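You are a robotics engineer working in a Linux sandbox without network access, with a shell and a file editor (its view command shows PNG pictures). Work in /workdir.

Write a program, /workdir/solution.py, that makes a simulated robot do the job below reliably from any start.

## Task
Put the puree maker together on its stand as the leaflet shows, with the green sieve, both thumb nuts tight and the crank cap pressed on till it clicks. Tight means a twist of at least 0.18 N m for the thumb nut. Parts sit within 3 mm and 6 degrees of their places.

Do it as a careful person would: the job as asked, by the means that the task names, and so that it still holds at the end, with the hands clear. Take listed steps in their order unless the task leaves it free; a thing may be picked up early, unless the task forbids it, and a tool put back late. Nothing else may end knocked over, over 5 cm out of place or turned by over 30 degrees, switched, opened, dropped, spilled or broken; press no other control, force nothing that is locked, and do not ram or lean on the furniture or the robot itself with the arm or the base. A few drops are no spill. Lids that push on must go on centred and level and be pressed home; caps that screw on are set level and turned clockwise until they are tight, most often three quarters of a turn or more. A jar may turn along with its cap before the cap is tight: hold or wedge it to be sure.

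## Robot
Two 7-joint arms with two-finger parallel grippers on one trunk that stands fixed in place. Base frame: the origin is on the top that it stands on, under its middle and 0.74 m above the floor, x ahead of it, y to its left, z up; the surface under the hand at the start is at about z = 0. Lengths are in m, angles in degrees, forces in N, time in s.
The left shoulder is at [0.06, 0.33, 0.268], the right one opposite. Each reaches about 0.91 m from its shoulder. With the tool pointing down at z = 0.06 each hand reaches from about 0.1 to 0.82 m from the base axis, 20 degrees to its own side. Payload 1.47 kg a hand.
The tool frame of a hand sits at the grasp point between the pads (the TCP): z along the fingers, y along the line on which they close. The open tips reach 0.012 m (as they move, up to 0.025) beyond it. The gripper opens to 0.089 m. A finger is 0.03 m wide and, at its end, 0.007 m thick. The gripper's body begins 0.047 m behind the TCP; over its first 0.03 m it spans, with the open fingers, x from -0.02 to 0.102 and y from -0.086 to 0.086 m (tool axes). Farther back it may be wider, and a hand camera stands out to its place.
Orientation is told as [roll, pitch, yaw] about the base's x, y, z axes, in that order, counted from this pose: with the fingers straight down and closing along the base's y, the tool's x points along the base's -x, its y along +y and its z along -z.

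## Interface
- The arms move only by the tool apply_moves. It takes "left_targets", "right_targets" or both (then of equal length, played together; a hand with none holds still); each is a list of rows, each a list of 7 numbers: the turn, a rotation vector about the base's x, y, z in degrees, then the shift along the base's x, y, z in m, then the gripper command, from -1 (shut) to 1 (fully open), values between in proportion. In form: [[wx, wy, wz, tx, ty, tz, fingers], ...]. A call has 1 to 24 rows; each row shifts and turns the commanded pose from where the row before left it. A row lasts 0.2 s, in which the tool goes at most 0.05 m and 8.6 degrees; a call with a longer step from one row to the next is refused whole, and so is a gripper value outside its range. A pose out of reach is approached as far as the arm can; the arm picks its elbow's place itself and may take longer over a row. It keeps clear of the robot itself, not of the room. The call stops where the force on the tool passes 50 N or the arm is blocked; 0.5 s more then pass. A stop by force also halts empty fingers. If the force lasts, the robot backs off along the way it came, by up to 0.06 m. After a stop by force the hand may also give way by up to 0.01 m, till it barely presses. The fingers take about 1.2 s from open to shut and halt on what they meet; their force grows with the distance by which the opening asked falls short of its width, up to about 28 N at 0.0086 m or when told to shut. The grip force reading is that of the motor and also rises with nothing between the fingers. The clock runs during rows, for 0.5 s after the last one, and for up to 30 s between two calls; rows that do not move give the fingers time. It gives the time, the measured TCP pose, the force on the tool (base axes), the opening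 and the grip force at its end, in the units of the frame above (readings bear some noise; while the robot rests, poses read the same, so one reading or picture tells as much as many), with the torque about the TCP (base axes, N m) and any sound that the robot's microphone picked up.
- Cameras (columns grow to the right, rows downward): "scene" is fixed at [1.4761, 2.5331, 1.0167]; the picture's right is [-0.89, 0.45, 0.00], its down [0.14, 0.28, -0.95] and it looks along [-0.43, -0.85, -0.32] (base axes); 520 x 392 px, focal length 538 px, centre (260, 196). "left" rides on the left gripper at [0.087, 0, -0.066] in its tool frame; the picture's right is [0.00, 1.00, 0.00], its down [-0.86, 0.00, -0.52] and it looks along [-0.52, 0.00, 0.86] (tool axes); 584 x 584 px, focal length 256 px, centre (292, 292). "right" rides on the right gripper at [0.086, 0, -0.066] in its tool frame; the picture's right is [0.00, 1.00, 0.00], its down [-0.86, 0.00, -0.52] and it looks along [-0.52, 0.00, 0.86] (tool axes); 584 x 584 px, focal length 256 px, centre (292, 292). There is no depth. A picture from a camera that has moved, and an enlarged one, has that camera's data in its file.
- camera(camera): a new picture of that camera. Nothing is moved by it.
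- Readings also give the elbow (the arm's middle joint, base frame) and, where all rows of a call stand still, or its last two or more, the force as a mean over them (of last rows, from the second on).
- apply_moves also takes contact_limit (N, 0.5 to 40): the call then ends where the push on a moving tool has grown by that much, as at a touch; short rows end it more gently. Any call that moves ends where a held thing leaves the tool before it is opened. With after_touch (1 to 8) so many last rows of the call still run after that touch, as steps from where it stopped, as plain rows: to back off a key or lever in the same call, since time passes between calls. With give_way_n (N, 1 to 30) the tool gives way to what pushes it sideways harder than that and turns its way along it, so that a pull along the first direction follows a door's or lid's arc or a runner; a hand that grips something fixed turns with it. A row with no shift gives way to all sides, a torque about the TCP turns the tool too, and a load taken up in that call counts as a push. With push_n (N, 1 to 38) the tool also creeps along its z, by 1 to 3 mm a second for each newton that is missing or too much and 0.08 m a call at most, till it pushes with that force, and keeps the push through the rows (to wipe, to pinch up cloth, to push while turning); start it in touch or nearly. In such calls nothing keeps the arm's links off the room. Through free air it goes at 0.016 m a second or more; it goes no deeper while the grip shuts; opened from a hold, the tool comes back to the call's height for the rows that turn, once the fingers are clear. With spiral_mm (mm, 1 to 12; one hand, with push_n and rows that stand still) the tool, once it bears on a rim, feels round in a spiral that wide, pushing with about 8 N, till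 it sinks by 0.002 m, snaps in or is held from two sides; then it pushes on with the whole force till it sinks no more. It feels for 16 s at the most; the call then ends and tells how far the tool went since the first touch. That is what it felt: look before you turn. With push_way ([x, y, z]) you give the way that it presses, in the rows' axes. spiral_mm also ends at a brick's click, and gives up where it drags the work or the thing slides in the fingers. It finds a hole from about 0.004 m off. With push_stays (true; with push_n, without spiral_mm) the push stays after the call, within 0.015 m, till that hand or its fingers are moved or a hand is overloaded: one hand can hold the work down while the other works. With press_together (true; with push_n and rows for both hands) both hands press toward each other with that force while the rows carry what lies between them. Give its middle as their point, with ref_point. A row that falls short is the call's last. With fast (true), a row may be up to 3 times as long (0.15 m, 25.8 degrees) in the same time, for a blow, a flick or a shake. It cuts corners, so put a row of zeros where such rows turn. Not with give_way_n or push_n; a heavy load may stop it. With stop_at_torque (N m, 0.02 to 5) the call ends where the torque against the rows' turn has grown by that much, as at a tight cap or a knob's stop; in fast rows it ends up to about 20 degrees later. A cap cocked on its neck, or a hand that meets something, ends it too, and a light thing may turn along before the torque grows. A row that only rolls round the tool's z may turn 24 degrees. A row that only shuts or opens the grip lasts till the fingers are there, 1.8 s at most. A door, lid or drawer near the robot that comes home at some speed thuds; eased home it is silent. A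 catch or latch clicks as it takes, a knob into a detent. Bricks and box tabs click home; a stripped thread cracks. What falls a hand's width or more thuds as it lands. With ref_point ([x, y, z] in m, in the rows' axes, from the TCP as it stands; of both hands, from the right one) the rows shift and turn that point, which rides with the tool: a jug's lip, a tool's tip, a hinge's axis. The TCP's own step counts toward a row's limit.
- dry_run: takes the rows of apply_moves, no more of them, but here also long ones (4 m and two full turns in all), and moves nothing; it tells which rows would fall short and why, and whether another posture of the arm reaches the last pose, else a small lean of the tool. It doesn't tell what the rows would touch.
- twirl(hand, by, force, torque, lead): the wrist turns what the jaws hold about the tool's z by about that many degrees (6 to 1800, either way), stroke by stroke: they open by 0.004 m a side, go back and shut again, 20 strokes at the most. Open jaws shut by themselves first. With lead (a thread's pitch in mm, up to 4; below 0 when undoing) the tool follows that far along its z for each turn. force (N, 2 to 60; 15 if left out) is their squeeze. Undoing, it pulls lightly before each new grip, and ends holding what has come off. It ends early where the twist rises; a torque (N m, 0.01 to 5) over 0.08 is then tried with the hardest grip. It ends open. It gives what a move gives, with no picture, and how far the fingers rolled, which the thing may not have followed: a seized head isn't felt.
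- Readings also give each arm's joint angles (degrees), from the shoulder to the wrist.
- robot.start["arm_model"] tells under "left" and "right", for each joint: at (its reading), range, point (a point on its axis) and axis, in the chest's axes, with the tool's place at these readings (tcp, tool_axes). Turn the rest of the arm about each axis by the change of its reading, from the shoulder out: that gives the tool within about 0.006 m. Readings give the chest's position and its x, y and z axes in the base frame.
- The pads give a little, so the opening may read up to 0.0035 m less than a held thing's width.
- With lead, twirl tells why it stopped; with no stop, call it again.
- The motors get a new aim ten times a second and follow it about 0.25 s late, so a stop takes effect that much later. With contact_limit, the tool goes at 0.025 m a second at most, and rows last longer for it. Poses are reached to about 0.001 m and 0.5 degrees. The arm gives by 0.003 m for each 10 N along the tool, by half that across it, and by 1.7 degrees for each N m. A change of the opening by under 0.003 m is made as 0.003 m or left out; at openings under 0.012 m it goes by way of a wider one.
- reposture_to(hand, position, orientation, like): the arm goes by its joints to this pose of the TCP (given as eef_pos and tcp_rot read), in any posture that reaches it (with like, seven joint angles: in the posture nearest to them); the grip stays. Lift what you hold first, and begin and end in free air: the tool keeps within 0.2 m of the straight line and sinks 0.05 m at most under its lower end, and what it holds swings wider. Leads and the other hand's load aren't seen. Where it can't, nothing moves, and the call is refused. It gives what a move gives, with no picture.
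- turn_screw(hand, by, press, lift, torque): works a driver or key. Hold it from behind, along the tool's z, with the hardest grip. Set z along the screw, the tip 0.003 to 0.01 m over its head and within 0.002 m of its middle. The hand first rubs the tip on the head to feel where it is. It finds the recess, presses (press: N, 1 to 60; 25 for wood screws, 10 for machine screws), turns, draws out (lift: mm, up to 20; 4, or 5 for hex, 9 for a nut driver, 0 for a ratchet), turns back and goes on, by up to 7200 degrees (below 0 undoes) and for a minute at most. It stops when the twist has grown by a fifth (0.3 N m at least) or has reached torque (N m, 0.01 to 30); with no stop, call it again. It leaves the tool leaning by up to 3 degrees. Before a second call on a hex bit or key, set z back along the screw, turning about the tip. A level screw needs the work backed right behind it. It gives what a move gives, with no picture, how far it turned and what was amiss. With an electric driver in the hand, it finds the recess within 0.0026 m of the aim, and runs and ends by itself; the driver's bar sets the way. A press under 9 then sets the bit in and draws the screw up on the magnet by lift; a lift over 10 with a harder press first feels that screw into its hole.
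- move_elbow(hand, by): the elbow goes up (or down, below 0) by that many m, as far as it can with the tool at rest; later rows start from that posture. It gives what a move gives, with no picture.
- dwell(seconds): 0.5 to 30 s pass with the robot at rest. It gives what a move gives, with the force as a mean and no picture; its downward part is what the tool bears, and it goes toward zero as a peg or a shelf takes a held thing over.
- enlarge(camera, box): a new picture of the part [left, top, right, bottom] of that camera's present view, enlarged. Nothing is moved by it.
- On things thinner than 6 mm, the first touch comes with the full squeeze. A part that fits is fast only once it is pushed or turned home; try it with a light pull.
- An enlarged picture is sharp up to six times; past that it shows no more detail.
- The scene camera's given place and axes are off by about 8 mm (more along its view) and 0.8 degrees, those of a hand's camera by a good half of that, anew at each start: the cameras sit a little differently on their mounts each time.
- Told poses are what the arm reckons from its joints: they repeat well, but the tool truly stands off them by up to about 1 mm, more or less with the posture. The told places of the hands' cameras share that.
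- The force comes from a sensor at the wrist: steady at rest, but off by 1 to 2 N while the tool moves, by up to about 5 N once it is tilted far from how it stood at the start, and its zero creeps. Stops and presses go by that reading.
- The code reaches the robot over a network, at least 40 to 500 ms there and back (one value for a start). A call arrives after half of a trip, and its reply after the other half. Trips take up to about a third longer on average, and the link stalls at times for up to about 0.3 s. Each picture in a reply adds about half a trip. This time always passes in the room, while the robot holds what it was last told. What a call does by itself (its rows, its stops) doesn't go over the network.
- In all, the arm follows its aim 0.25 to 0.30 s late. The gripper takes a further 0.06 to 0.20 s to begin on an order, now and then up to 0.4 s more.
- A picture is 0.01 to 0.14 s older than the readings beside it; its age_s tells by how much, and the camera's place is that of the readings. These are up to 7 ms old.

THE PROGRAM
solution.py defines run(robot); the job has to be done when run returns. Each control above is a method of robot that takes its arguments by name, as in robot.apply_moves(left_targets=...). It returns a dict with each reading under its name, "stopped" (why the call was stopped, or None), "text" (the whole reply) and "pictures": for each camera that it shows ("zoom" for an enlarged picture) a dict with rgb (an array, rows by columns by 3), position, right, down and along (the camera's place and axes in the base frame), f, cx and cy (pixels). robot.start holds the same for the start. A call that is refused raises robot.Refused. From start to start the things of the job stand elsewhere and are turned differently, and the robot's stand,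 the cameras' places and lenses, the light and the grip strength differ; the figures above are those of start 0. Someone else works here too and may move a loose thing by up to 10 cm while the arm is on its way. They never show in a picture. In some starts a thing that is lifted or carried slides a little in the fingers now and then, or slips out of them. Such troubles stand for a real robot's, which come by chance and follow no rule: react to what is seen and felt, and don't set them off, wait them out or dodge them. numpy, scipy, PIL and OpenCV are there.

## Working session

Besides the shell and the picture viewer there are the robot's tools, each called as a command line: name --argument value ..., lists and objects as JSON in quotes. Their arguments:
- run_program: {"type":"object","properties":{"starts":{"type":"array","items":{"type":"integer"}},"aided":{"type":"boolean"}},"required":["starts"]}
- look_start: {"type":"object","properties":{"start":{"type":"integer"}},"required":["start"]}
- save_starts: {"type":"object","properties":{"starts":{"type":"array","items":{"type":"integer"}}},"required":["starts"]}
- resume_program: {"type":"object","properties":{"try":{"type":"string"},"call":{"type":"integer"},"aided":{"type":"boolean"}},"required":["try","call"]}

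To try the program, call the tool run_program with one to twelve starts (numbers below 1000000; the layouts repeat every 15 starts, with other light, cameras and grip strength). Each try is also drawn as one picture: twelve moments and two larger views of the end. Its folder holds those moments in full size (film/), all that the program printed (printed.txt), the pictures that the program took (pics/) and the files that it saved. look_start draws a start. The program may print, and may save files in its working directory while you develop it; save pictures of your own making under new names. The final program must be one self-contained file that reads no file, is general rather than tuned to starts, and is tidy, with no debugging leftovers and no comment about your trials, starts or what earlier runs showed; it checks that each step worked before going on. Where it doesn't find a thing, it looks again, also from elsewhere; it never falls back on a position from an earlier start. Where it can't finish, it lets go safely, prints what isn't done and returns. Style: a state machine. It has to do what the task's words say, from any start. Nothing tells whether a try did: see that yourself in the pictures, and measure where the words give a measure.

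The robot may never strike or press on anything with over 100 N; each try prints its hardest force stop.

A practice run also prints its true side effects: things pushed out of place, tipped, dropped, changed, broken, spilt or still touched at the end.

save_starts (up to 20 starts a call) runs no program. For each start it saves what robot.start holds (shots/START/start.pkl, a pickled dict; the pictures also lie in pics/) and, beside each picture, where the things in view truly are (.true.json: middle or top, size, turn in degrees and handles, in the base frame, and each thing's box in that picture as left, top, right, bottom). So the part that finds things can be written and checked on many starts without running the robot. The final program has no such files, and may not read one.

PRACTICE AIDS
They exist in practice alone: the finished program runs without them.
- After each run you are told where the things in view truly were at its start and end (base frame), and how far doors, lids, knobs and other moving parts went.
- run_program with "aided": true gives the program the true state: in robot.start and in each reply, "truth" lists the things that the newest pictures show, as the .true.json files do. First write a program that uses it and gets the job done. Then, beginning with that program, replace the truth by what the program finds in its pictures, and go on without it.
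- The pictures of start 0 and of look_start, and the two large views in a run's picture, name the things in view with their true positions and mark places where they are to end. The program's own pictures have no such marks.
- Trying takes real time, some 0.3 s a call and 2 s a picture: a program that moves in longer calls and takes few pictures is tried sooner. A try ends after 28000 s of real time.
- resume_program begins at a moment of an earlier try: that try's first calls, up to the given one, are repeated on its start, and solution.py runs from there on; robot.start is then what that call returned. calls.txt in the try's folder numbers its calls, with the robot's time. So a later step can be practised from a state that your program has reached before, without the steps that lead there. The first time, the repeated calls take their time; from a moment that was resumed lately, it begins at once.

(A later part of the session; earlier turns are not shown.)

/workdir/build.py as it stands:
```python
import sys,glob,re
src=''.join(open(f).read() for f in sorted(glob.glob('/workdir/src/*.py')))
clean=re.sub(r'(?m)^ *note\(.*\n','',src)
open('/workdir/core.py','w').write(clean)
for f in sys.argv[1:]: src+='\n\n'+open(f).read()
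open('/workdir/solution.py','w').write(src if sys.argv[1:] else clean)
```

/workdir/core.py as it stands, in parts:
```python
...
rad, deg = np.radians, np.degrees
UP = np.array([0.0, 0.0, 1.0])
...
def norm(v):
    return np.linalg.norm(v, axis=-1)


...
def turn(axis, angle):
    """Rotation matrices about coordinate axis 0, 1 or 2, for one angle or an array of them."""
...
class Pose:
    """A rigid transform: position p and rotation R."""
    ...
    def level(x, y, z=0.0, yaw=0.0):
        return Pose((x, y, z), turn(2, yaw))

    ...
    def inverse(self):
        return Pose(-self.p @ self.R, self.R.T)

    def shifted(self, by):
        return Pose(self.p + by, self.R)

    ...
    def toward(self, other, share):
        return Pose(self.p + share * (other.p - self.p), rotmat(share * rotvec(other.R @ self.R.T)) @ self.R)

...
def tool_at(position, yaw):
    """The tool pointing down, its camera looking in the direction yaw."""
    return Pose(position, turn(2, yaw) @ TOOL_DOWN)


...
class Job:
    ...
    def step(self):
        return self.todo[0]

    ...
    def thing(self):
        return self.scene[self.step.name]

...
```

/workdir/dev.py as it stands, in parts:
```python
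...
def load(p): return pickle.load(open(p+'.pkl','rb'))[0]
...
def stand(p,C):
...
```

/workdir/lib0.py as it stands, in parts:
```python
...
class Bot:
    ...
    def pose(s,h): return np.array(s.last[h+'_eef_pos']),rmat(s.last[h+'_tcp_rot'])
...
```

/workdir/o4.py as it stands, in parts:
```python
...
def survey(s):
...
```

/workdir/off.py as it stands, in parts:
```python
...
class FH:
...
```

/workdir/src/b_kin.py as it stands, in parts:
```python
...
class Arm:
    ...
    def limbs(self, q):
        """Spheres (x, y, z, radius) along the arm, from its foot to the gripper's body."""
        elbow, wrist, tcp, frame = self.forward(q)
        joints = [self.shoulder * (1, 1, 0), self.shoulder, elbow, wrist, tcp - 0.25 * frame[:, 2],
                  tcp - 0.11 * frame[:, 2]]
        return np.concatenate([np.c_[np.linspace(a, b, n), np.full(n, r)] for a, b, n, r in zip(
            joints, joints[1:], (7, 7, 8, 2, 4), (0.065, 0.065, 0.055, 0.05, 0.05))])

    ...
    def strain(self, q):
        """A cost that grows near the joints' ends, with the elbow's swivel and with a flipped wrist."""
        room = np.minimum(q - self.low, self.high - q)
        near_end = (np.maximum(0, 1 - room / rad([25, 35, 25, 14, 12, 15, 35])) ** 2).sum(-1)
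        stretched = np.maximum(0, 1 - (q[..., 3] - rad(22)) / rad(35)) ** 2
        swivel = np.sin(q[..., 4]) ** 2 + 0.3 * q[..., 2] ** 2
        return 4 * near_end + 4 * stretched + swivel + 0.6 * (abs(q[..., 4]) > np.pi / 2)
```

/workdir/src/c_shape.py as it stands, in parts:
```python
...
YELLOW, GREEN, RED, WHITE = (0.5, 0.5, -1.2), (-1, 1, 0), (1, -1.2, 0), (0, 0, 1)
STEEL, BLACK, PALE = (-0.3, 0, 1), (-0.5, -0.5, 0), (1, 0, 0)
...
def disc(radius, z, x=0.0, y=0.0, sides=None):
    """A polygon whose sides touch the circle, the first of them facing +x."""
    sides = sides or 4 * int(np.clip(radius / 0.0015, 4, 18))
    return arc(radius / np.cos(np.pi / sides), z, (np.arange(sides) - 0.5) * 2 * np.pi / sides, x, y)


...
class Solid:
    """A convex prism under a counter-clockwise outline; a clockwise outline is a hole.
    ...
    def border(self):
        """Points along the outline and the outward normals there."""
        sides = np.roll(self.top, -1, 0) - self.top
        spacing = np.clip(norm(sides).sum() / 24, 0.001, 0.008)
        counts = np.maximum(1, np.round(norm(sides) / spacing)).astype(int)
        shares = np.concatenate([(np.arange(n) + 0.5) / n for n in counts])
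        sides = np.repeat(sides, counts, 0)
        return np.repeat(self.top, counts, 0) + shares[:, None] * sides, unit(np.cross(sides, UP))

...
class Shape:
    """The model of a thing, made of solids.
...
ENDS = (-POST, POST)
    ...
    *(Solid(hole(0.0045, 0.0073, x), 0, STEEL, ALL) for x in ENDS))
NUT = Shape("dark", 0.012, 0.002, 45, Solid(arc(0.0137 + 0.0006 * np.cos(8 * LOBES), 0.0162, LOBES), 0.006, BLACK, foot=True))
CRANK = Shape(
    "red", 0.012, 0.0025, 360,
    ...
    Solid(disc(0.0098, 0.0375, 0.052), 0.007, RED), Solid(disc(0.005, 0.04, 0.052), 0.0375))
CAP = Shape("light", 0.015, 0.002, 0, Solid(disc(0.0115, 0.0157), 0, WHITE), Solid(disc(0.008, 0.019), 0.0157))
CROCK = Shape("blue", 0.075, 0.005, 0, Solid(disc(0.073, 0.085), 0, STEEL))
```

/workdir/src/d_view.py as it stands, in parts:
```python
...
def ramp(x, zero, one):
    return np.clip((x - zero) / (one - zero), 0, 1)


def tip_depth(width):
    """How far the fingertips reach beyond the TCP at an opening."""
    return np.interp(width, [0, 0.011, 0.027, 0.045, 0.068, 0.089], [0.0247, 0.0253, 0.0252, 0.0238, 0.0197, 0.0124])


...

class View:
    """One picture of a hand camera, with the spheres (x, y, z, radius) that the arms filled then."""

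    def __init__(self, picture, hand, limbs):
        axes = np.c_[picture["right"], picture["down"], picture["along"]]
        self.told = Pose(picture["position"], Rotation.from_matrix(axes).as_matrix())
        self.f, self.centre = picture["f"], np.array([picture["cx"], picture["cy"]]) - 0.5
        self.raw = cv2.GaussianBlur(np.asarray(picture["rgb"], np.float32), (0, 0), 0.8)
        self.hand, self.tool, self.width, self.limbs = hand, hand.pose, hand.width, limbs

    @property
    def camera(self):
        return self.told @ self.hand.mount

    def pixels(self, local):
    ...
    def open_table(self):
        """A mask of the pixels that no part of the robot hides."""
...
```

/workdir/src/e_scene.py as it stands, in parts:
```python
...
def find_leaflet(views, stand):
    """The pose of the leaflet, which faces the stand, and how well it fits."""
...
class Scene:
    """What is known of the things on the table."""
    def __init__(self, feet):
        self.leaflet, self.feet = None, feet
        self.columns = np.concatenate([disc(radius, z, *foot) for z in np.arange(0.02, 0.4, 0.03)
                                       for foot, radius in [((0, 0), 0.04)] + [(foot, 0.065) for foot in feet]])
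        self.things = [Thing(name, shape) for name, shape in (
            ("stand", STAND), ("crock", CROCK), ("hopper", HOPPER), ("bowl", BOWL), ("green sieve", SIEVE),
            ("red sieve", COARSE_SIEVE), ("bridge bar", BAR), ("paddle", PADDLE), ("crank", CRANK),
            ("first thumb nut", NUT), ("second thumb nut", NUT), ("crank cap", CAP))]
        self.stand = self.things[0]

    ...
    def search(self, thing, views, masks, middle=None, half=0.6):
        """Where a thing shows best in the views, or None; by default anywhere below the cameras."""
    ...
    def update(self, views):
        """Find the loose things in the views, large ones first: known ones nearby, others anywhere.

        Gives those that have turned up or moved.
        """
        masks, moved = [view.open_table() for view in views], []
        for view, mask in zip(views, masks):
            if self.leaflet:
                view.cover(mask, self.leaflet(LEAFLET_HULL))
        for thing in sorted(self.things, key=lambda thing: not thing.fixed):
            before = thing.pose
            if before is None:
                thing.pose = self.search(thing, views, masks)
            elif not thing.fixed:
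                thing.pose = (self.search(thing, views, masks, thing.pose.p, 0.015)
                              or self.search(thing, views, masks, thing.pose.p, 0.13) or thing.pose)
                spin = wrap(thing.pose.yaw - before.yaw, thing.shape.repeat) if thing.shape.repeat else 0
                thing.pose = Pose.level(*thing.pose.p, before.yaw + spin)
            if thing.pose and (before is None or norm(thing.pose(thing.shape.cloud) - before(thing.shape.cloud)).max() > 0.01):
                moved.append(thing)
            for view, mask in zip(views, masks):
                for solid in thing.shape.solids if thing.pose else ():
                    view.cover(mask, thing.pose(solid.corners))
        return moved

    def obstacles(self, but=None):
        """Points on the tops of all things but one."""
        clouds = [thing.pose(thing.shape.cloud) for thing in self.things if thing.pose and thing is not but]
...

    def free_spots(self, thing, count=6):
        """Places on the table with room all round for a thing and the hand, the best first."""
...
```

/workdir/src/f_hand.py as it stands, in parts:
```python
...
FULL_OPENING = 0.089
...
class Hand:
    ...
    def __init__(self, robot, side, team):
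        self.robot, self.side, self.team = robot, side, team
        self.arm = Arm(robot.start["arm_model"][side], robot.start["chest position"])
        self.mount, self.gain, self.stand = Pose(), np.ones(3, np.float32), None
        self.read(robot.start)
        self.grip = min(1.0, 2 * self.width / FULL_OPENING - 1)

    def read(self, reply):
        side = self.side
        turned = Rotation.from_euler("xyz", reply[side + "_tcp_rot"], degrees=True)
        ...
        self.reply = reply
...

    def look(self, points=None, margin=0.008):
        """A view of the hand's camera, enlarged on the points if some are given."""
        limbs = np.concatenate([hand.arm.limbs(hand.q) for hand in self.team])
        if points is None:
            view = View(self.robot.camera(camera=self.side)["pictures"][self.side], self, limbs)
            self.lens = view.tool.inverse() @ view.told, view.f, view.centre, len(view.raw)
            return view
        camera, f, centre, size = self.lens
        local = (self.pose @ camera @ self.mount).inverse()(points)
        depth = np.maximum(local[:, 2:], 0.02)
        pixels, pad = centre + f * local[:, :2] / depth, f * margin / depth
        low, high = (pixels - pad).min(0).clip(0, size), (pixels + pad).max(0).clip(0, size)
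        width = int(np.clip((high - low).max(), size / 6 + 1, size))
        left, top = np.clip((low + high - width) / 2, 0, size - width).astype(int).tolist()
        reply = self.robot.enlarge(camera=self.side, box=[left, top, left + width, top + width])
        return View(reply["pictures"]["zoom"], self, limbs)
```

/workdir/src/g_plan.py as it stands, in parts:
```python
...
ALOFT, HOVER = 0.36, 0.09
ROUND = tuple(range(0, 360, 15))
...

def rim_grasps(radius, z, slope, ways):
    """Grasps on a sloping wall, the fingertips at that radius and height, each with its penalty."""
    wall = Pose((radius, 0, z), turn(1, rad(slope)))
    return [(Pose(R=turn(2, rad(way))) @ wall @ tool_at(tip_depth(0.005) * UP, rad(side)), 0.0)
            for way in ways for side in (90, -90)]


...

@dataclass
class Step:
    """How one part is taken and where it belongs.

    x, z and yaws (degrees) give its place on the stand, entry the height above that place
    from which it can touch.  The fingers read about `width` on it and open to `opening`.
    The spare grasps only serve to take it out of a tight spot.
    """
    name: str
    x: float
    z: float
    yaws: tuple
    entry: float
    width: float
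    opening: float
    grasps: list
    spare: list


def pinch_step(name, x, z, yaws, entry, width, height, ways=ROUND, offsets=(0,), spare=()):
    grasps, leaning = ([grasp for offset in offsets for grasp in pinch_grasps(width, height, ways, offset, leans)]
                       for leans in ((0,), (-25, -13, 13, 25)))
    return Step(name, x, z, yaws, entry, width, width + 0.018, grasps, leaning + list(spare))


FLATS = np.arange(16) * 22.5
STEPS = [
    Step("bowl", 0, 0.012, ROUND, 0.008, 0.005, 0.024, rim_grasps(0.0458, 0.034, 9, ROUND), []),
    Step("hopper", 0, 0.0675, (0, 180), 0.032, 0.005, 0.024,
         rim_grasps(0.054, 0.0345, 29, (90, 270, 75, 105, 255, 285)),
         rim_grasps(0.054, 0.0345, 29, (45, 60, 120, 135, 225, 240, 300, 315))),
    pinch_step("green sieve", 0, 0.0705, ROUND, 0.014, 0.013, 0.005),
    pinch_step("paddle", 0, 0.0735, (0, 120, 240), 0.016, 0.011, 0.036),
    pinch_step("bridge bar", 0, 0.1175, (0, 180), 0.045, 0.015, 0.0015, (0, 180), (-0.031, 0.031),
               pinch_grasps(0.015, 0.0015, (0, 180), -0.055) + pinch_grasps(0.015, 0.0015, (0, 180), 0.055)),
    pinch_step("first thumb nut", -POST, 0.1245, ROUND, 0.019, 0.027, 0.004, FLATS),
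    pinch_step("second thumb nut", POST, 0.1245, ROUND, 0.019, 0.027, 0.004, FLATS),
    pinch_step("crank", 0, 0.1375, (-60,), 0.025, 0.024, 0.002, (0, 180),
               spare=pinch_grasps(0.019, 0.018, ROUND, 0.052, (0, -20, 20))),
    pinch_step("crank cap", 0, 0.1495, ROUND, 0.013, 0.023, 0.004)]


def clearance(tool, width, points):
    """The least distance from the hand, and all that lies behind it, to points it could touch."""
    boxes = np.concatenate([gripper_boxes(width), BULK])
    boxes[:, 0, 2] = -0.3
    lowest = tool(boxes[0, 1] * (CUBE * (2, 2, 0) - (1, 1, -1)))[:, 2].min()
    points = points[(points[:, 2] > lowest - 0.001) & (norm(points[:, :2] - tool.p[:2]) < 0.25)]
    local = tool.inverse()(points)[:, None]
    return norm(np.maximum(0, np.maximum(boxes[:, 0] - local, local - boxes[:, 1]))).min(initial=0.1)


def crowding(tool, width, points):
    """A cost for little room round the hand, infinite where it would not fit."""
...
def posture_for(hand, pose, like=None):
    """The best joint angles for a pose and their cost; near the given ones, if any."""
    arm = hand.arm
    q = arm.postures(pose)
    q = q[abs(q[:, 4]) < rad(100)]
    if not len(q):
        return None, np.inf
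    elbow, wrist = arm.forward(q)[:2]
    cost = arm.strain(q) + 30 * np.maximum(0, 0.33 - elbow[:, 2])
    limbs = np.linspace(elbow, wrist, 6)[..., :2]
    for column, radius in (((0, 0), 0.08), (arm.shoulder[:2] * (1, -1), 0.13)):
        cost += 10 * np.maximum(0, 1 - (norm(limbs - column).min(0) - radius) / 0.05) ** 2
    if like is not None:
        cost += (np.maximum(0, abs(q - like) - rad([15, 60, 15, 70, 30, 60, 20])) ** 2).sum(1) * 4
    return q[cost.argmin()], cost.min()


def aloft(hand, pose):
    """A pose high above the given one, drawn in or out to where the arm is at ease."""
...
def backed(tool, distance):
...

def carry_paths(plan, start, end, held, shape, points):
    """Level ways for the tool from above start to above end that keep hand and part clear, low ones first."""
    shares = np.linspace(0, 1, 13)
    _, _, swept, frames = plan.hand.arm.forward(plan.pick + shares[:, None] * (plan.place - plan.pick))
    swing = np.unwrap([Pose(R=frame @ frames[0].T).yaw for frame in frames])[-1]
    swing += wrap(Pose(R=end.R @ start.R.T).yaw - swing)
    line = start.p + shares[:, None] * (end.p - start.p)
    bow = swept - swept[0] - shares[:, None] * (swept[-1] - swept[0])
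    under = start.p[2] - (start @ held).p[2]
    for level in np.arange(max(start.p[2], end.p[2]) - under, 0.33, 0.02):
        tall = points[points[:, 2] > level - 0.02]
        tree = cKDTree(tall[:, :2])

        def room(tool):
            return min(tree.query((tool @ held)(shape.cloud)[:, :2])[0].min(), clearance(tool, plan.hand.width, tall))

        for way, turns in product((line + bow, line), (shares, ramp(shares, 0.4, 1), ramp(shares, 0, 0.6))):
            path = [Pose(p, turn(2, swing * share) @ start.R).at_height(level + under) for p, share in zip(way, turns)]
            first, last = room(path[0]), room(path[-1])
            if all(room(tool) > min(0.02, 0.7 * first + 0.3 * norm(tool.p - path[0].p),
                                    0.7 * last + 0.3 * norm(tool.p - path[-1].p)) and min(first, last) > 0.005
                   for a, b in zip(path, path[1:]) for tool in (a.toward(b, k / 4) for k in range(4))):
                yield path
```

View /workdir/tmp/a.png

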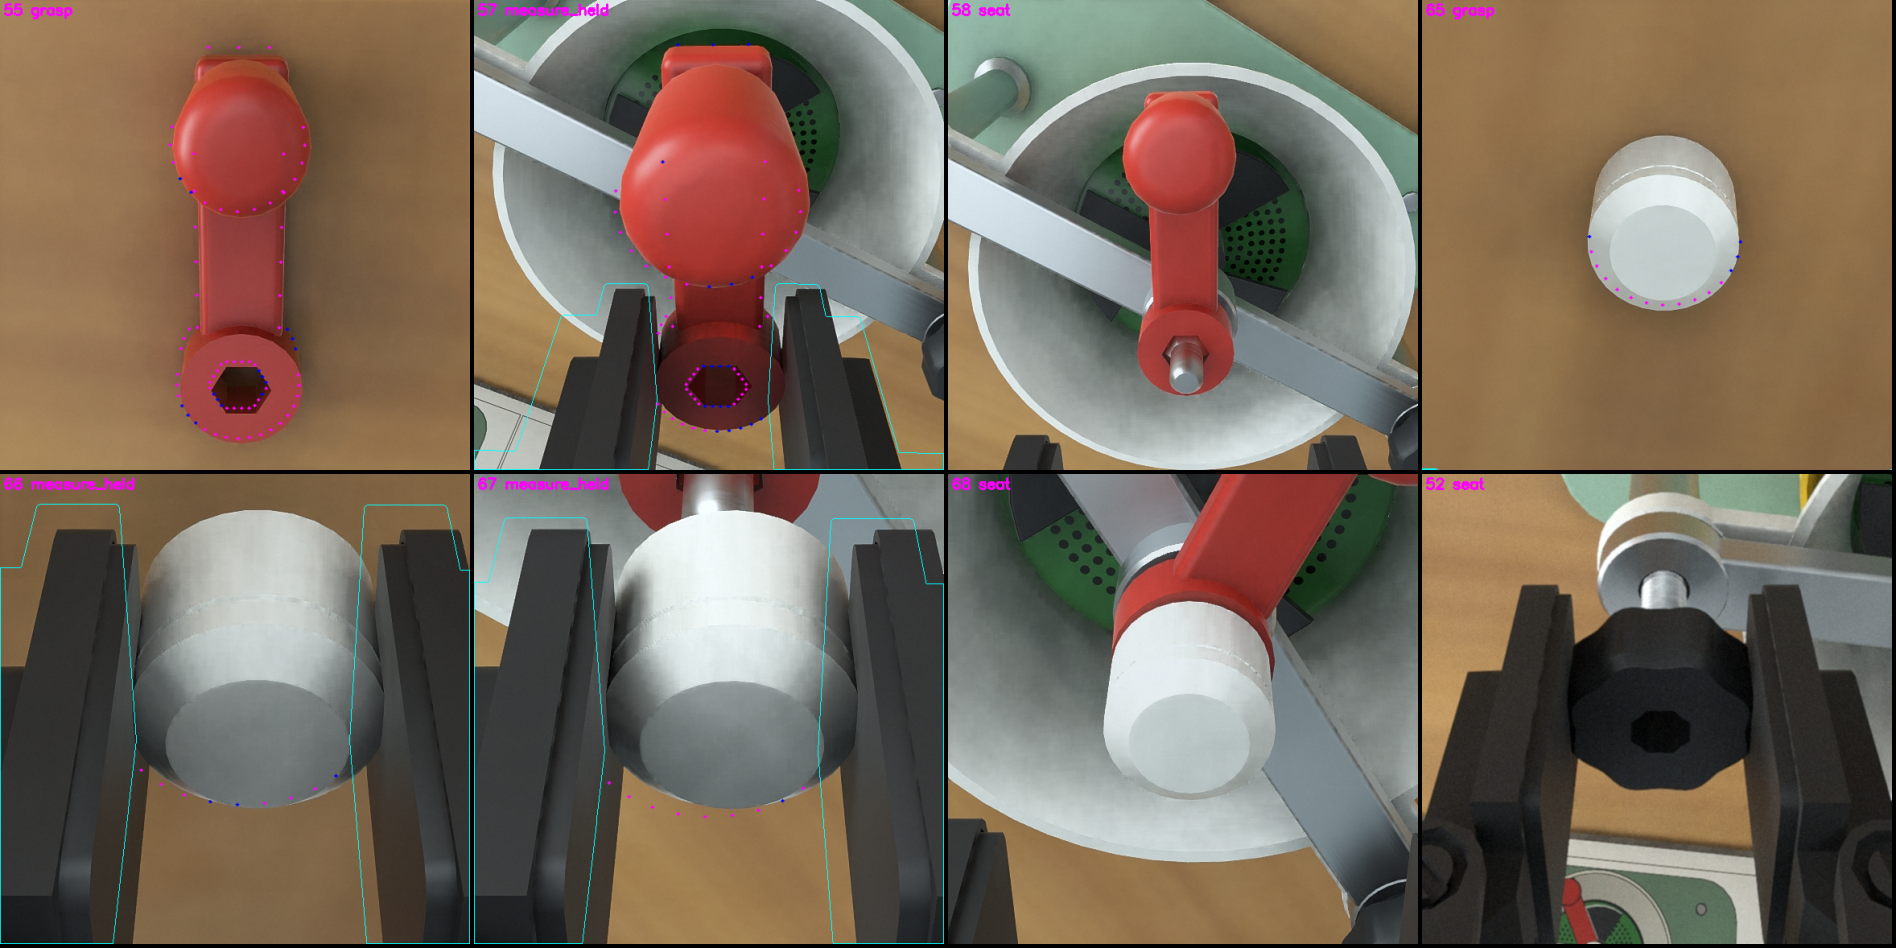

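```bash
cd /workdir; cp -r src tmp/src_v2; python3 - <<'E'
def sub(f,a,b,n=1):
    s=open(f).read(); assert a in s,(f,a); open(f,'w').write(s.replace(a,b))
# shapes
f='src/c_shape.py'
sub(f,"norm(sides).sum() / 24, 0.001, 0.008)","norm(sides).sum() / 40, 0.001, 0.006)")
sub(f,"sides = sides or 4 * int(np.clip(radius / 0.0015, 4, 18))","sides = sides or 4 * int(np.clip(radius / 0.0012, 4, 18))")
sub(f,'''CAP = Shape("light", 0.015, 0.002, 0, Solid(disc(0.0115, 0.0157), 0, WHITE), Solid(disc(0.008, 0.019), 0.0157))''',
 '''CAP = Shape("light", 0.015, 0.002, 0,
            Solid(disc(0.0115, 0.0157), 0, STEEL, foot=True), Solid(disc(0.008, 0.019), 0.0157))''')
sub(f,'''NUT = Shape("dark", 0.012, 0.002, 45, Solid(''','''NUT = Shape("dark", 0.012, 0.002, 45,
            Solid(''')
# views
f='src/d_view.py'
sub(f,'''class View:
    """One picture of a hand camera, with the spheres (x, y, z, radius) that the arms filled then."""

    def __init__(self, picture, hand, limbs):
        axes = np.c_[picture["right"], picture["down"], picture["along"]]
        self.told = Pose(picture["position"], Rotation.from_matrix(axes).as_matrix())
''','''def told_pose(picture):
    axes = np.c_[picture["right"], picture["down"], picture["along"]]
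    return Pose(picture["position"], Rotation.from_matrix(axes).as_matrix())


class View:
    """One picture of a hand camera, with the spheres (x, y, z, radius) that the arms filled then."""

    def __init__(self, picture, hand, limbs):
        self.told = told_pose(picture)
''')
f='src/f_hand.py'
sub(f,'''        self.grip = min(1.0, 2 * self.width / FULL_OPENING - 1)
''','''        self.grip = min(1.0, 2 * self.width / FULL_OPENING - 1)
        self.first_picture = robot.start["pictures"][side]
        self.lens = self.pose.inverse() @ told_pose(self.first_picture)
''')
s=open(f).read(); i=s.index('    def look(self')
open(f,'w').write(s[:i]+'''    def frame(self, points, margin):
        """The square part of the camera's picture that shows the points."""
        picture = self.first_picture
        local = (self.pose @ self.lens @ self.mount).inverse()(points)
        scale, size = picture["f"] / np.maximum(local[:, 2:], 0.02), len(picture["rgb"])
        pixels = (picture["cx"], picture["cy"]) + scale * local[:, :2]
        low, high = (pixels - scale * margin).min(0).clip(0, size), (pixels + scale * margin).max(0).clip(0, size)
        width = int(np.clip((high - low).max(), size / 6 + 1, size))
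        left, top = np.clip((low + high - width) / 2, 0, size - width).astype(int).tolist()
        return [left, top, left + width, top + width]

    def look(self, points=None, margin=0.008):
        """A view of the hand's camera, enlarged on the points if some are given."""
        if points is None:
            picture = self.robot.camera(camera=self.side)["pictures"][self.side]
        else:
            picture = self.robot.enlarge(camera=self.side, box=self.frame(points, margin))["pictures"]["zoom"]
        self.pose = told_pose(picture) @ self.lens.inverse()
        return View(picture, self, np.concatenate([hand.arm.limbs(hand.q) for hand in self.team]))
''')
# scene
f='src/e_scene.py'
sub(f,'''        self.columns = np.concatenate([disc(radius, z, *foot) for z in np.arange(0.02, 0.4, 0.03)
                                       for foot, radius in [((0, 0), 0.04)] + [(foot, 0.065) for foot in feet]])
''','''        self.columns = np.concatenate([disc(radius, z, *foot, sides=40) for z in np.arange(0.02, 0.2, 0.03)
                                       for foot, radius in [((0, 0), 0.038)] + [(foot, 0.072) for foot in feet]])
''')
sub(f,"elif not thing.fixed:","elif not thing.fixed and before.p[2] < 0.005:")
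sub(f,"            if thing.pose and (before is None or norm(thing.pose(thing.shape.cloud) - before(thing.shape.cloud)).max() > 0.01):\n",
 "            cloud = thing.shape.cloud\n            if thing.pose and (before is None or norm(thing.pose(cloud) - before(cloud)).max() > 0.01):\n")
# planning
f='src/g_plan.py'
s=open(f).read(); i=s.index('def rim_grasps'); j=s.index('def clearance')
s=s[:i]+'''@dataclass
class Grasp:
    """The tool's pose in a part's frame, the width that the fingers read there, and a cost."""
    tool: Pose
    width: float
    cost: float

    @property
    def opening(self):
        return self.width + 0.018


def rim_grasps(radius, z, slope, ways, leans=(0,)):
    """Grasps on a sloping wall, with the fingertips at that radius and height."""
    wall = Pose((radius, 0, z), turn(1, rad(slope)))
    return [Grasp(Pose(R=turn(2, rad(way))) @ wall @ Pose(R=turn(0, rad(lean)))
                  @ tool_at(tip_depth(0.005) * UP, rad(side)), 0.005, abs(lean) / 10)
            for way in ways for side in (90, -90) for lean in leans]


def pinch_grasps(width, z, yaws, offsets=(0,), leans=(0,)):
    """Grasps from above with the fingertips at height z, leaning about the closing line."""
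    return [Grasp(Pose((x, 0, z + 0.015 * abs(np.sin(rad(lean)))), turn(2, rad(yaw)) @ turn(1, rad(lean)))
                  @ tool_at(tip_depth(width) * UP, 0), width, abs(lean) / 10)
            for yaw in yaws for x in offsets for lean in leans]


@dataclass
class Step:
    """How one part is taken and where it belongs.

    x, z and yaws (degrees) give its place on the stand.  It can first touch at the height `entry`
    above that place, and slides down by itself to the height `rest`.
    The spare grasps only serve to take it out of a tight spot.
    """
    name: str
    x: float
    z: float
    yaws: tuple
    entry: float
    rest: float
    grasps: list
    spare: list


LEANS = (-24, -13, 13, 24)
ANY_LEAN = (0, *LEANS)
FLATS = np.arange(16) * 22.5
BETWEEN_EARS, BESIDE_EARS = (75, 90, 105, 255, 270, 285), (45, 60, 120, 135, 225, 240, 300, 315)
STEPS = [
    Step("bowl", 0, 0.012, ROUND, 0.008, 0,
         rim_grasps(0.0458, 0.034, 9, ROUND), rim_grasps(0.0458, 0.034, 9, ROUND, (-18, 18))),
    Step("hopper", 0, 0.0675, (0, 180), 0.032, 0,
         rim_grasps(0.054, 0.0345, 29, BETWEEN_EARS), rim_grasps(0.054, 0.0345, 29, BESIDE_EARS)),
    Step("green sieve", 0, 0.0705, ROUND, 0.014, 0, pinch_grasps(0.013, 0.005, ROUND, leans=ANY_LEAN), []),
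    Step("paddle", 0, 0.0735, (0, 120, 240), 0.016, 0, pinch_grasps(0.011, 0.036, ROUND, leans=ANY_LEAN), []),
    Step("bridge bar", 0, 0.1175, (0, 180), 0.045, 0,
         pinch_grasps(0.016, 0.0015, (0, 180), (-0.031, 0.031)),
         pinch_grasps(0.016, 0.0015, (0, 180), (-0.031, 0.031), LEANS)
         + pinch_grasps(0.016, 0.0015, (0, 180), (-0.055, 0.055), ANY_LEAN)),
    *(Step(which + " thumb nut", x, 0.1255, ROUND, 0.018, 0.0075,
           pinch_grasps(0.0275, 0.004, FLATS), pinch_grasps(0.0275, 0.004, FLATS, leans=LEANS))
      for which, x in zip(("first", "second"), ENDS)),
    Step("crank", 0, 0.1375, (-60,), 0.025, 0,
         pinch_grasps(0.0245, 0.002, (0, 180)),
         pinch_grasps(0.0245, 0.002, (0, 180), leans=LEANS) + pinch_grasps(0.02, 0.018, ROUND, (0.052,), ANY_LEAN)),
    Step("crank cap", 0, 0.1495, ROUND, 0.013, 0.0095,
         pinch_grasps(0.023, 0.004, ROUND), pinch_grasps(0.023, 0.004, ROUND, leans=LEANS))]


'''+s[j:]
i=s.index('@dataclass\nclass Plan'); j=s.index('def carry_paths')
s=s[:i]+'''@dataclass
class Plan:
    """A hand, its grasp, the part's goal (aside, or on the stand), and the postures on the way."""
    cost: float
    hand: Hand
    grasp: Grasp
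    goal: Pose
    aside: bool
    pick: np.ndarray
    place: np.ndarray
    stage: np.ndarray = None


def make_plans(step, thing, scene, hands):
    """The ways to bring a part to its place, or else to a spot with more room, best first."""
    points, known = scene.obstacles(but=thing), {}

    def rate(hand, part, grasp, rise):
        tool = part @ grasp.tool
        key = (hand.side, *np.round(tool.p, 3), *np.round(tool.R, 2).ravel())
        if key not in known:
            known[key] = None, crowding(tool, grasp.opening, points)
            if known[key][1] < np.inf:
                q, cost = posture_for(hand, tool)
                above = posture_for(hand, backed(tool, HOVER).shifted(rise * UP), q)[1] if cost < np.inf else 0
                known[key] = q, known[key][1] + cost + above / 2
        return known[key]

    def plans_for(hand, grasps, goals, aside):
        picks = [(*rate(hand, thing.pose, grasp, 0.08), grasp) for grasp in grasps]
        for pick, pick_cost, grasp in sorted(picks, key=lambda p: p[1] + p[2].cost)[:8 if aside else 40]:
            for goal in goals if pick_cost < np.inf else ():
                place, place_cost = rate(hand, goal, grasp, 0)
                cost = 5 * aside + grasp.cost + pick_cost + place_cost
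                if cost < np.inf:
                    yield Plan(cost + 0.15 * abs(place - pick).sum(), hand, grasp, goal, aside, pick, place)

    def staged(plans):
        for plan in sorted(plans, key=lambda plan: plan.cost):
            hover = backed(thing.pose @ plan.grasp.tool, HOVER)
            stage = aloft(plan.hand, hover)
            plan.stage, cost = posture_for(plan.hand, stage, plan.pick)
            if cost < 20 and all(clearance(hover.toward(stage, share), plan.grasp.opening, points) > 0.003
                                 for share in np.linspace(0, 1, 8)):
                yield plan

    direct = [plan for hand in hands for plan in plans_for(
        hand, step.grasps, [hand.stand @ Pose.level(step.x, 0, step.z, yaw) for yaw in rad(step.yaws)], False)]
    yield from staged(plan for plan in direct if plan.cost < 7)
    spots = [Pose.level(*spot, 0, yaw) for spot in scene.free_spots(thing) for yaw in rad(ROUND[::3])]
    aside = [plan for hand in hands for plan in plans_for(hand, step.grasps + step.spare, spots, True)]
    yield from staged([plan for plan in direct if plan.cost >= 7] + aside)


'''+s[j:]
s=s.replace('''    limbs = np.linspace(elbow, wrist, 6)[..., :2]
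    for column, radius in (((0, 0), 0.08), (arm.shoulder[:2] * (1, -1), 0.13)):
        cost += 10 * np.maximum(0, 1 - (norm(limbs - column).min(0) - radius) / 0.05) ** 2
''','''    limbs = np.r_[np.linspace(elbow, wrist, 6), np.linspace(wrist, pose((0, 0, -0.25)), 3)][..., :2]
    for column, radius in (((0, 0), 0.08), (arm.shoulder[:2] * (1, -1), 0.13)):
        cost += 10 * np.maximum(0, 1 - (norm(limbs - column).min(0) - radius) / 0.05) ** 2
    wrist_line = pose(np.linspace(-0.06, -0.3, 9)[:, None] * UP)
    cost += 10 * ramp(norm(wrist_line - arm.shoulder * (1, -1, 1)).min(), 0.195, 0.17) ** 2
''')
open(f,'w').write(s)
f='src/b_kin.py'
sub(f,"with the elbow's swivel and with a flipped wrist.","with a stretched arm and with the elbow's swivel.")
sub(f," + swivel + 0.6 * (abs(q[..., 4]) > np.pi / 2)"," + swivel")
E
python3 build.py; cat > o7.py <<'E'
from off import *
import sys
np.set_printoptions(precision=0)
def layout(s):
    sc=pickle.load(open('tmp/layouts.pkl','rb'))[s]; S=Scene([a.shoulder[:2] for a in ARMS.values()]); S.leaflet=Pose(*sc['leaflet'])
    for t in S.things: t.pose=Pose(*sc[t.name]) if sc[t.name] else None
    S.stand.fixed=True; return S
if __name__=='__main__':
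  for s in map(int,sys.argv[1:]):
    sc=layout(s); hands=[FH(k) for k in ARMS]
    for h in hands: h.arm=ARMS[h.side]; h.stand=sc.stand.pose
    print('--',s,[t.name for t in sc.things if t.pose is None])
    for st in STEPS:
      for rep in range(3):
        th=sc[st.name]; t=time.time(); p=next(make_plans(st,th,sc,hands),None)
        if p is None: print(st.name,'NO PLAN'); break
        pts=sc.obstacles(th); g=p.grasp
        c1,c2=clearance(th.pose@g.tool,g.opening,pts),clearance(p.goal@g.tool,g.opening,pts)
        if p.cost>4 or min(c1,c2)<.006 or rep: print(f'{st.name[:12]:13s}{p.hand.side[0]} {p.cost:5.1f} clr {c1*1e3:3.0f} {c2*1e3:3.0f} lean {g.cost*10:.0f}',deg(p.pick),deg(p.place),f'{time.time()-t:.1f}s','ASIDE' if p.aside else '')
        th.pose=p.goal; th.fixed=not p.aside
        if th.fixed: break
E
python3 - <<'E'
from o4 import *
out={}
for s in range(12):
    vs=survey(s); sc=Scene([a.shoulder[:2] for a in ARMS.values()]); sc.stand.pose=sc.search(sc.stand,vs,[v.open_table() for v in vs]); sc.stand.fixed=True
    sc.leaflet,ls=find_leaflet(vs,sc.stand.pose); sc.update(vs)
    if sc.stand.pose.inverse()(sc.leaflet.p)[1]<0: sc.stand.pose=sc.stand.pose@Pose.level(0,0,0,np.pi)
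    out[s]={t.name:(t.pose.p,t.pose.R) if t.pose else None for t in sc.things}; out[s]['leaflet']=(sc.leaflet.p,sc.leaflet.R)
pickle.dump(out,open('tmp/layouts.pkl','wb'))
E
(python3 o7.py 0 1 2 3 4 5 > tmp/o7a.txt &  python3 o7.py 6 7 8 9 10 11 > tmp/o7b.txt; wait); cat tmp/o7a.txt tmp/o7b.txt
```

```text
-- 0 []
paddle       r  25.3 clr   3  33 lean 0 [ 78.  38.  -3.  91.   2.  51. -40.] [ 64.  28.   1.  94.  -1.  57. -10.] 0.8s 
second thumb r   9.3 clr   3  19 lean 0 [  74.   24.    2.  121.   -2.   35. -105.] [  58.   13.   11.  114.   -3.   54. -110.] 2.1s 
crank        r   8.0 clr  32  43 lean 24 [ 41.  26.  44. 126.   3.  49.  55.] [ 41.  18.  14. 126.  13.  56.  30.] 1.8s ASIDE
crank        r   0.4 clr  72  16 lean 0 [ 53.   7.   2. 148.  -1.  25. -80.] [  64.   26.    1.   92.   -1.   61. -100.] 0.0s 
-- 1 []
green sieve  r   8.7 clr  19  56 lean 24 [-12. -19.   7. 173.  24.  48.  20.] [ 59.  13.   7. 136.   9.  54.  15.] 1.6s ASIDE
green sieve  l   1.5 clr  52  10 lean 0 [ -67.    4.   -7.  151.    1.   25. -135.] [ -68.   26.    3.  103.   -2.   50. -140.] 0.7s 
crank cap    r   6.4 clr  18  70 lean 13 [ 29.  15.   1. 133.  -0.  45.   0.] [ 75.  14.   0. 134.  -0.  45.   0.] 1.8s ASIDE
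crank cap    r   0.4 clr  53  18 lean 0 [ 74.   7.   1. 147.  -0.  25. 105.] [ 29. -37.   2. 158.   2.  59. 105.] 0.2s 
-- 2 []
bridge bar   l   5.5 clr   7  18 lean 0 [-121.    1.   41.  157.   -1.   22.  -35.] [-26. -29.   4. 159.   2.  51. -70.] 0.0s 
-- 3 []
green sieve  l   4.4 clr 100  10 lean 0 [ 83. -13.   5. 171.   3.  22. -35.] [ 17. -82. -61. 173. -60.  86. -35.] 0.4s 
bridge bar   l   9.2 clr  15  42 lean 13 [-112.  -18.   -2.  172.    9.   37.   20.] [-73.  28.  -2. 114.  -7.  50. -25.] 1.5s ASIDE
bridge bar   r   1.5 clr  31  18 lean 0 [ 79. -13.   3. 172.   2.  21. 125.] [ 79.  18.  -7. 108.   3.  54. -20.] 0.0s 
second thumb l   6.6 clr  14  57 lean 13 [-67.   7.  14. 145.   4.  41.  15.] [-57.  15.   7. 133.   3.  45.  15.] 1.7s ASIDE
second thumb r   0.2 clr  39  19 lean 0 [ 55.  17.   0. 133.  -0.  30.  55.] [ 70.   8.   0. 120.  -0.  52.  55.] 0.2s 
-- 4 []
green sieve  l   5.1 clr  39   8 lean 13 [-59.  24. -23. 125.  -7.  32.  90.] [-46.  26. -16. 106.  -8.  45.  80.] 0.7s 
first thumb  r  11.4 clr  11  41 lean 24 [-53. -48.  70. 173.  54.  73. -20.] [ -6.  27.   3. 114.   7.  62.  15.] 1.1s ASIDE
first thumb  r   0.4 clr  54  19 lean 0 [ -2.  13.   3. 139.  -2.  28. 115.] [ 47. -36.   1. 161.   1.  55. 115.] 0.2s 
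-- 5 []
first thumb  l   8.0 clr  10  68 lean 13 [-22.  17.  -1. 129.   2.  46.   5.] [-11.  19.  10. 127.   2.  46.  20.] 1.7s ASIDE
first thumb  l   0.2 clr  40  19 lean 0 [ -2.  13.   3. 139.  -2.  28. 115.] [ -8. -23.  -6. 152.  -3.  51. 115.] 0.2s 
crank        l   6.6 clr  39  66 lean 13 [-85. -16.   9. 167.   1.  42. -10.] [-73.  11.  -2. 135.   1.  47.   0.] 2.7s ASIDE
crank        r   0.6 clr  55  16 lean 0 [ 68.   5.   6. 151.  -1.  24. -15.] [60. 24.  5. 96. -2. 60. 80.] 0.0s 
crank cap    l   8.8 clr  10  40 lean 24 [-35.  20.  -7. 125.   4.  59.   0.] [-50.  22. -12. 123.  -3.  59. -15.] 1.6s ASIDE
crank cap    l   0.3 clr  59  18 lean 0 [-67.   8.   2. 147.  -1.  26. -20.] [-30. -33.   1. 155.   0.  58. -15.] 0.2s 
-- 6 []
green sieve  r   5.8 clr  30   8 lean 13 [107. -21.   9. 175. -12.  35. 140.] [ 29. -18.  10. 156.  -9.  50. 135.] 0.8s 
second thumb l  24.7 clr  10  39 lean 24 [-80.  28.   2. 119.  46.  21.  95.] [-80.  11.   5. 139.   6.  53.  10.] 1.0s ASIDE
second thumb r   0.3 clr  55  19 lean 0 [ 74.   7.   1. 147.  -0.  25. -15.] [ 14. -25.   3. 154.   1.  51. -15.] 0.3s 
-- 7 []
first thumb  r  18.1 clr   4  61 lean 24 [-59. -42.  66. 173.  67.  68.  15.] [-14.  24.   9. 119.   4.  60.  15.] 0.6s ASIDE
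first thumb  r   0.4 clr  35  19 lean 0 [   2.   10.   -4.  144.    1.   27. -115.] [  47.  -37.    1.  162.    1.   55. -110.] 0.2s 
crank cap    r  11.8 clr   6  68 lean 24 [  7.  21.   5. 124.   4.  59.  10.] [ 50.  22.  12. 123.   3.  59.  15.] 0.9s ASIDE
crank cap    r   0.4 clr  70  18 lean 0 [ 67.   8.  -2. 147.   1.  26. -55.] [ 30. -37.   0. 158.   0.  59. -60.] 0.2s 
-- 8 []
green sieve  l   7.5 clr  52   8 lean 13 [ 10. -65.  77. 173.  65.  76. -40.] [-60. -23.   5. 161.  -8.  53. -35.] 1.0s 
bridge bar   l   9.4 clr  20  31 lean 24 [-52.  35. -27. 110. -13.  43. 110.] [-42.  52. -23.  82.  -9.  45.  85.] 0.8s ASIDE
bridge bar   r   0.8 clr  44  18 lean 0 [  3. -11.   5. 170.   3.  21. -40.] [ 81.   8.  -5. 122.   1.  50. -15.] 0.0s 
-- 9 []
first thumb  r   6.7 clr  21  46 lean 13 [ 36.  30.  15. 114.  10.  35.  90.] [ 30.  20.  20. 127.   4.  42.  45.] 1.2s ASIDE
first thumb  l   0.3 clr  42  19 lean 0 [-50.  10.   0. 143.  -0.  27. -95.] [  -9.  -25.   -3.  154.   -1.   51. -100.] 0.2s 
crank        r  15.1 clr   6  55 lean 24 [  84.   25.   -8.  128.  -46.    7. -115.] [ 80.  11.  -5. 140.  -6.  53. -10.] 1.9s ASIDE
crank        r   0.7 clr  57  16 lean 0 [ 64.  -4.   7. 162.   1.  22. -20.] [67. 26. -2. 92.  1. 61. 80.] 0.0s 
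crank cap    l   8.0 clr  29  31 lean 24 [-45.  34. -33. 116. -11.  36. -80.] [-42.  26. -12. 117.  -5.  60. -20.] 1.6s ASIDE
crank cap    r   0.4 clr  62  18 lean 0 [  53.    7.    2.  148.   -1.   25. -110.] [  67.   26.   -3.   91.    1.   63. -115.] 0.2s 
-- 10 []
first thumb  l   7.1 clr  12  55 lean 13 [-35.  11.  -5. 139.   8.  42.  15.] [  5.  13.  -1. 135.   9.  43.  20.] 1.4s ASIDE
first thumb  l   0.3 clr  54  19 lean 0 [   7.    7.    0.  147.   -0.   25. -105.] [ -15.  -26.    4.  154.    2.   51. -110.] 0.1s 
second thumb r   7.1 clr  16  29 lean 13 [103. -10. -25. 166.  18.  27.  60.] [ 36.  16.  15. 135.  15.  35.  60.] 1.2s ASIDE
second thumb r   0.2 clr  41  19 lean 0 [ 57.  13.  -2. 139.   1.  28.  55.] [ 65.  13.   4. 113.  -1.  54.  55.] 0.2s 
-- 11 []
second thumb l  12.1 clr  10  87 lean 24 [ 54. -45. -64. 175. -54.  71.  10.] [ 16.  22.  -6. 122.  -3.  60. -10.] 0.8s ASIDE
second thumb l   0.4 clr  70  19 lean 0 [  7.   7.   0. 147.  -0.  25. -60.] [-48. -39.   2. 163.   1.  56. -55.] 0.1s 
```

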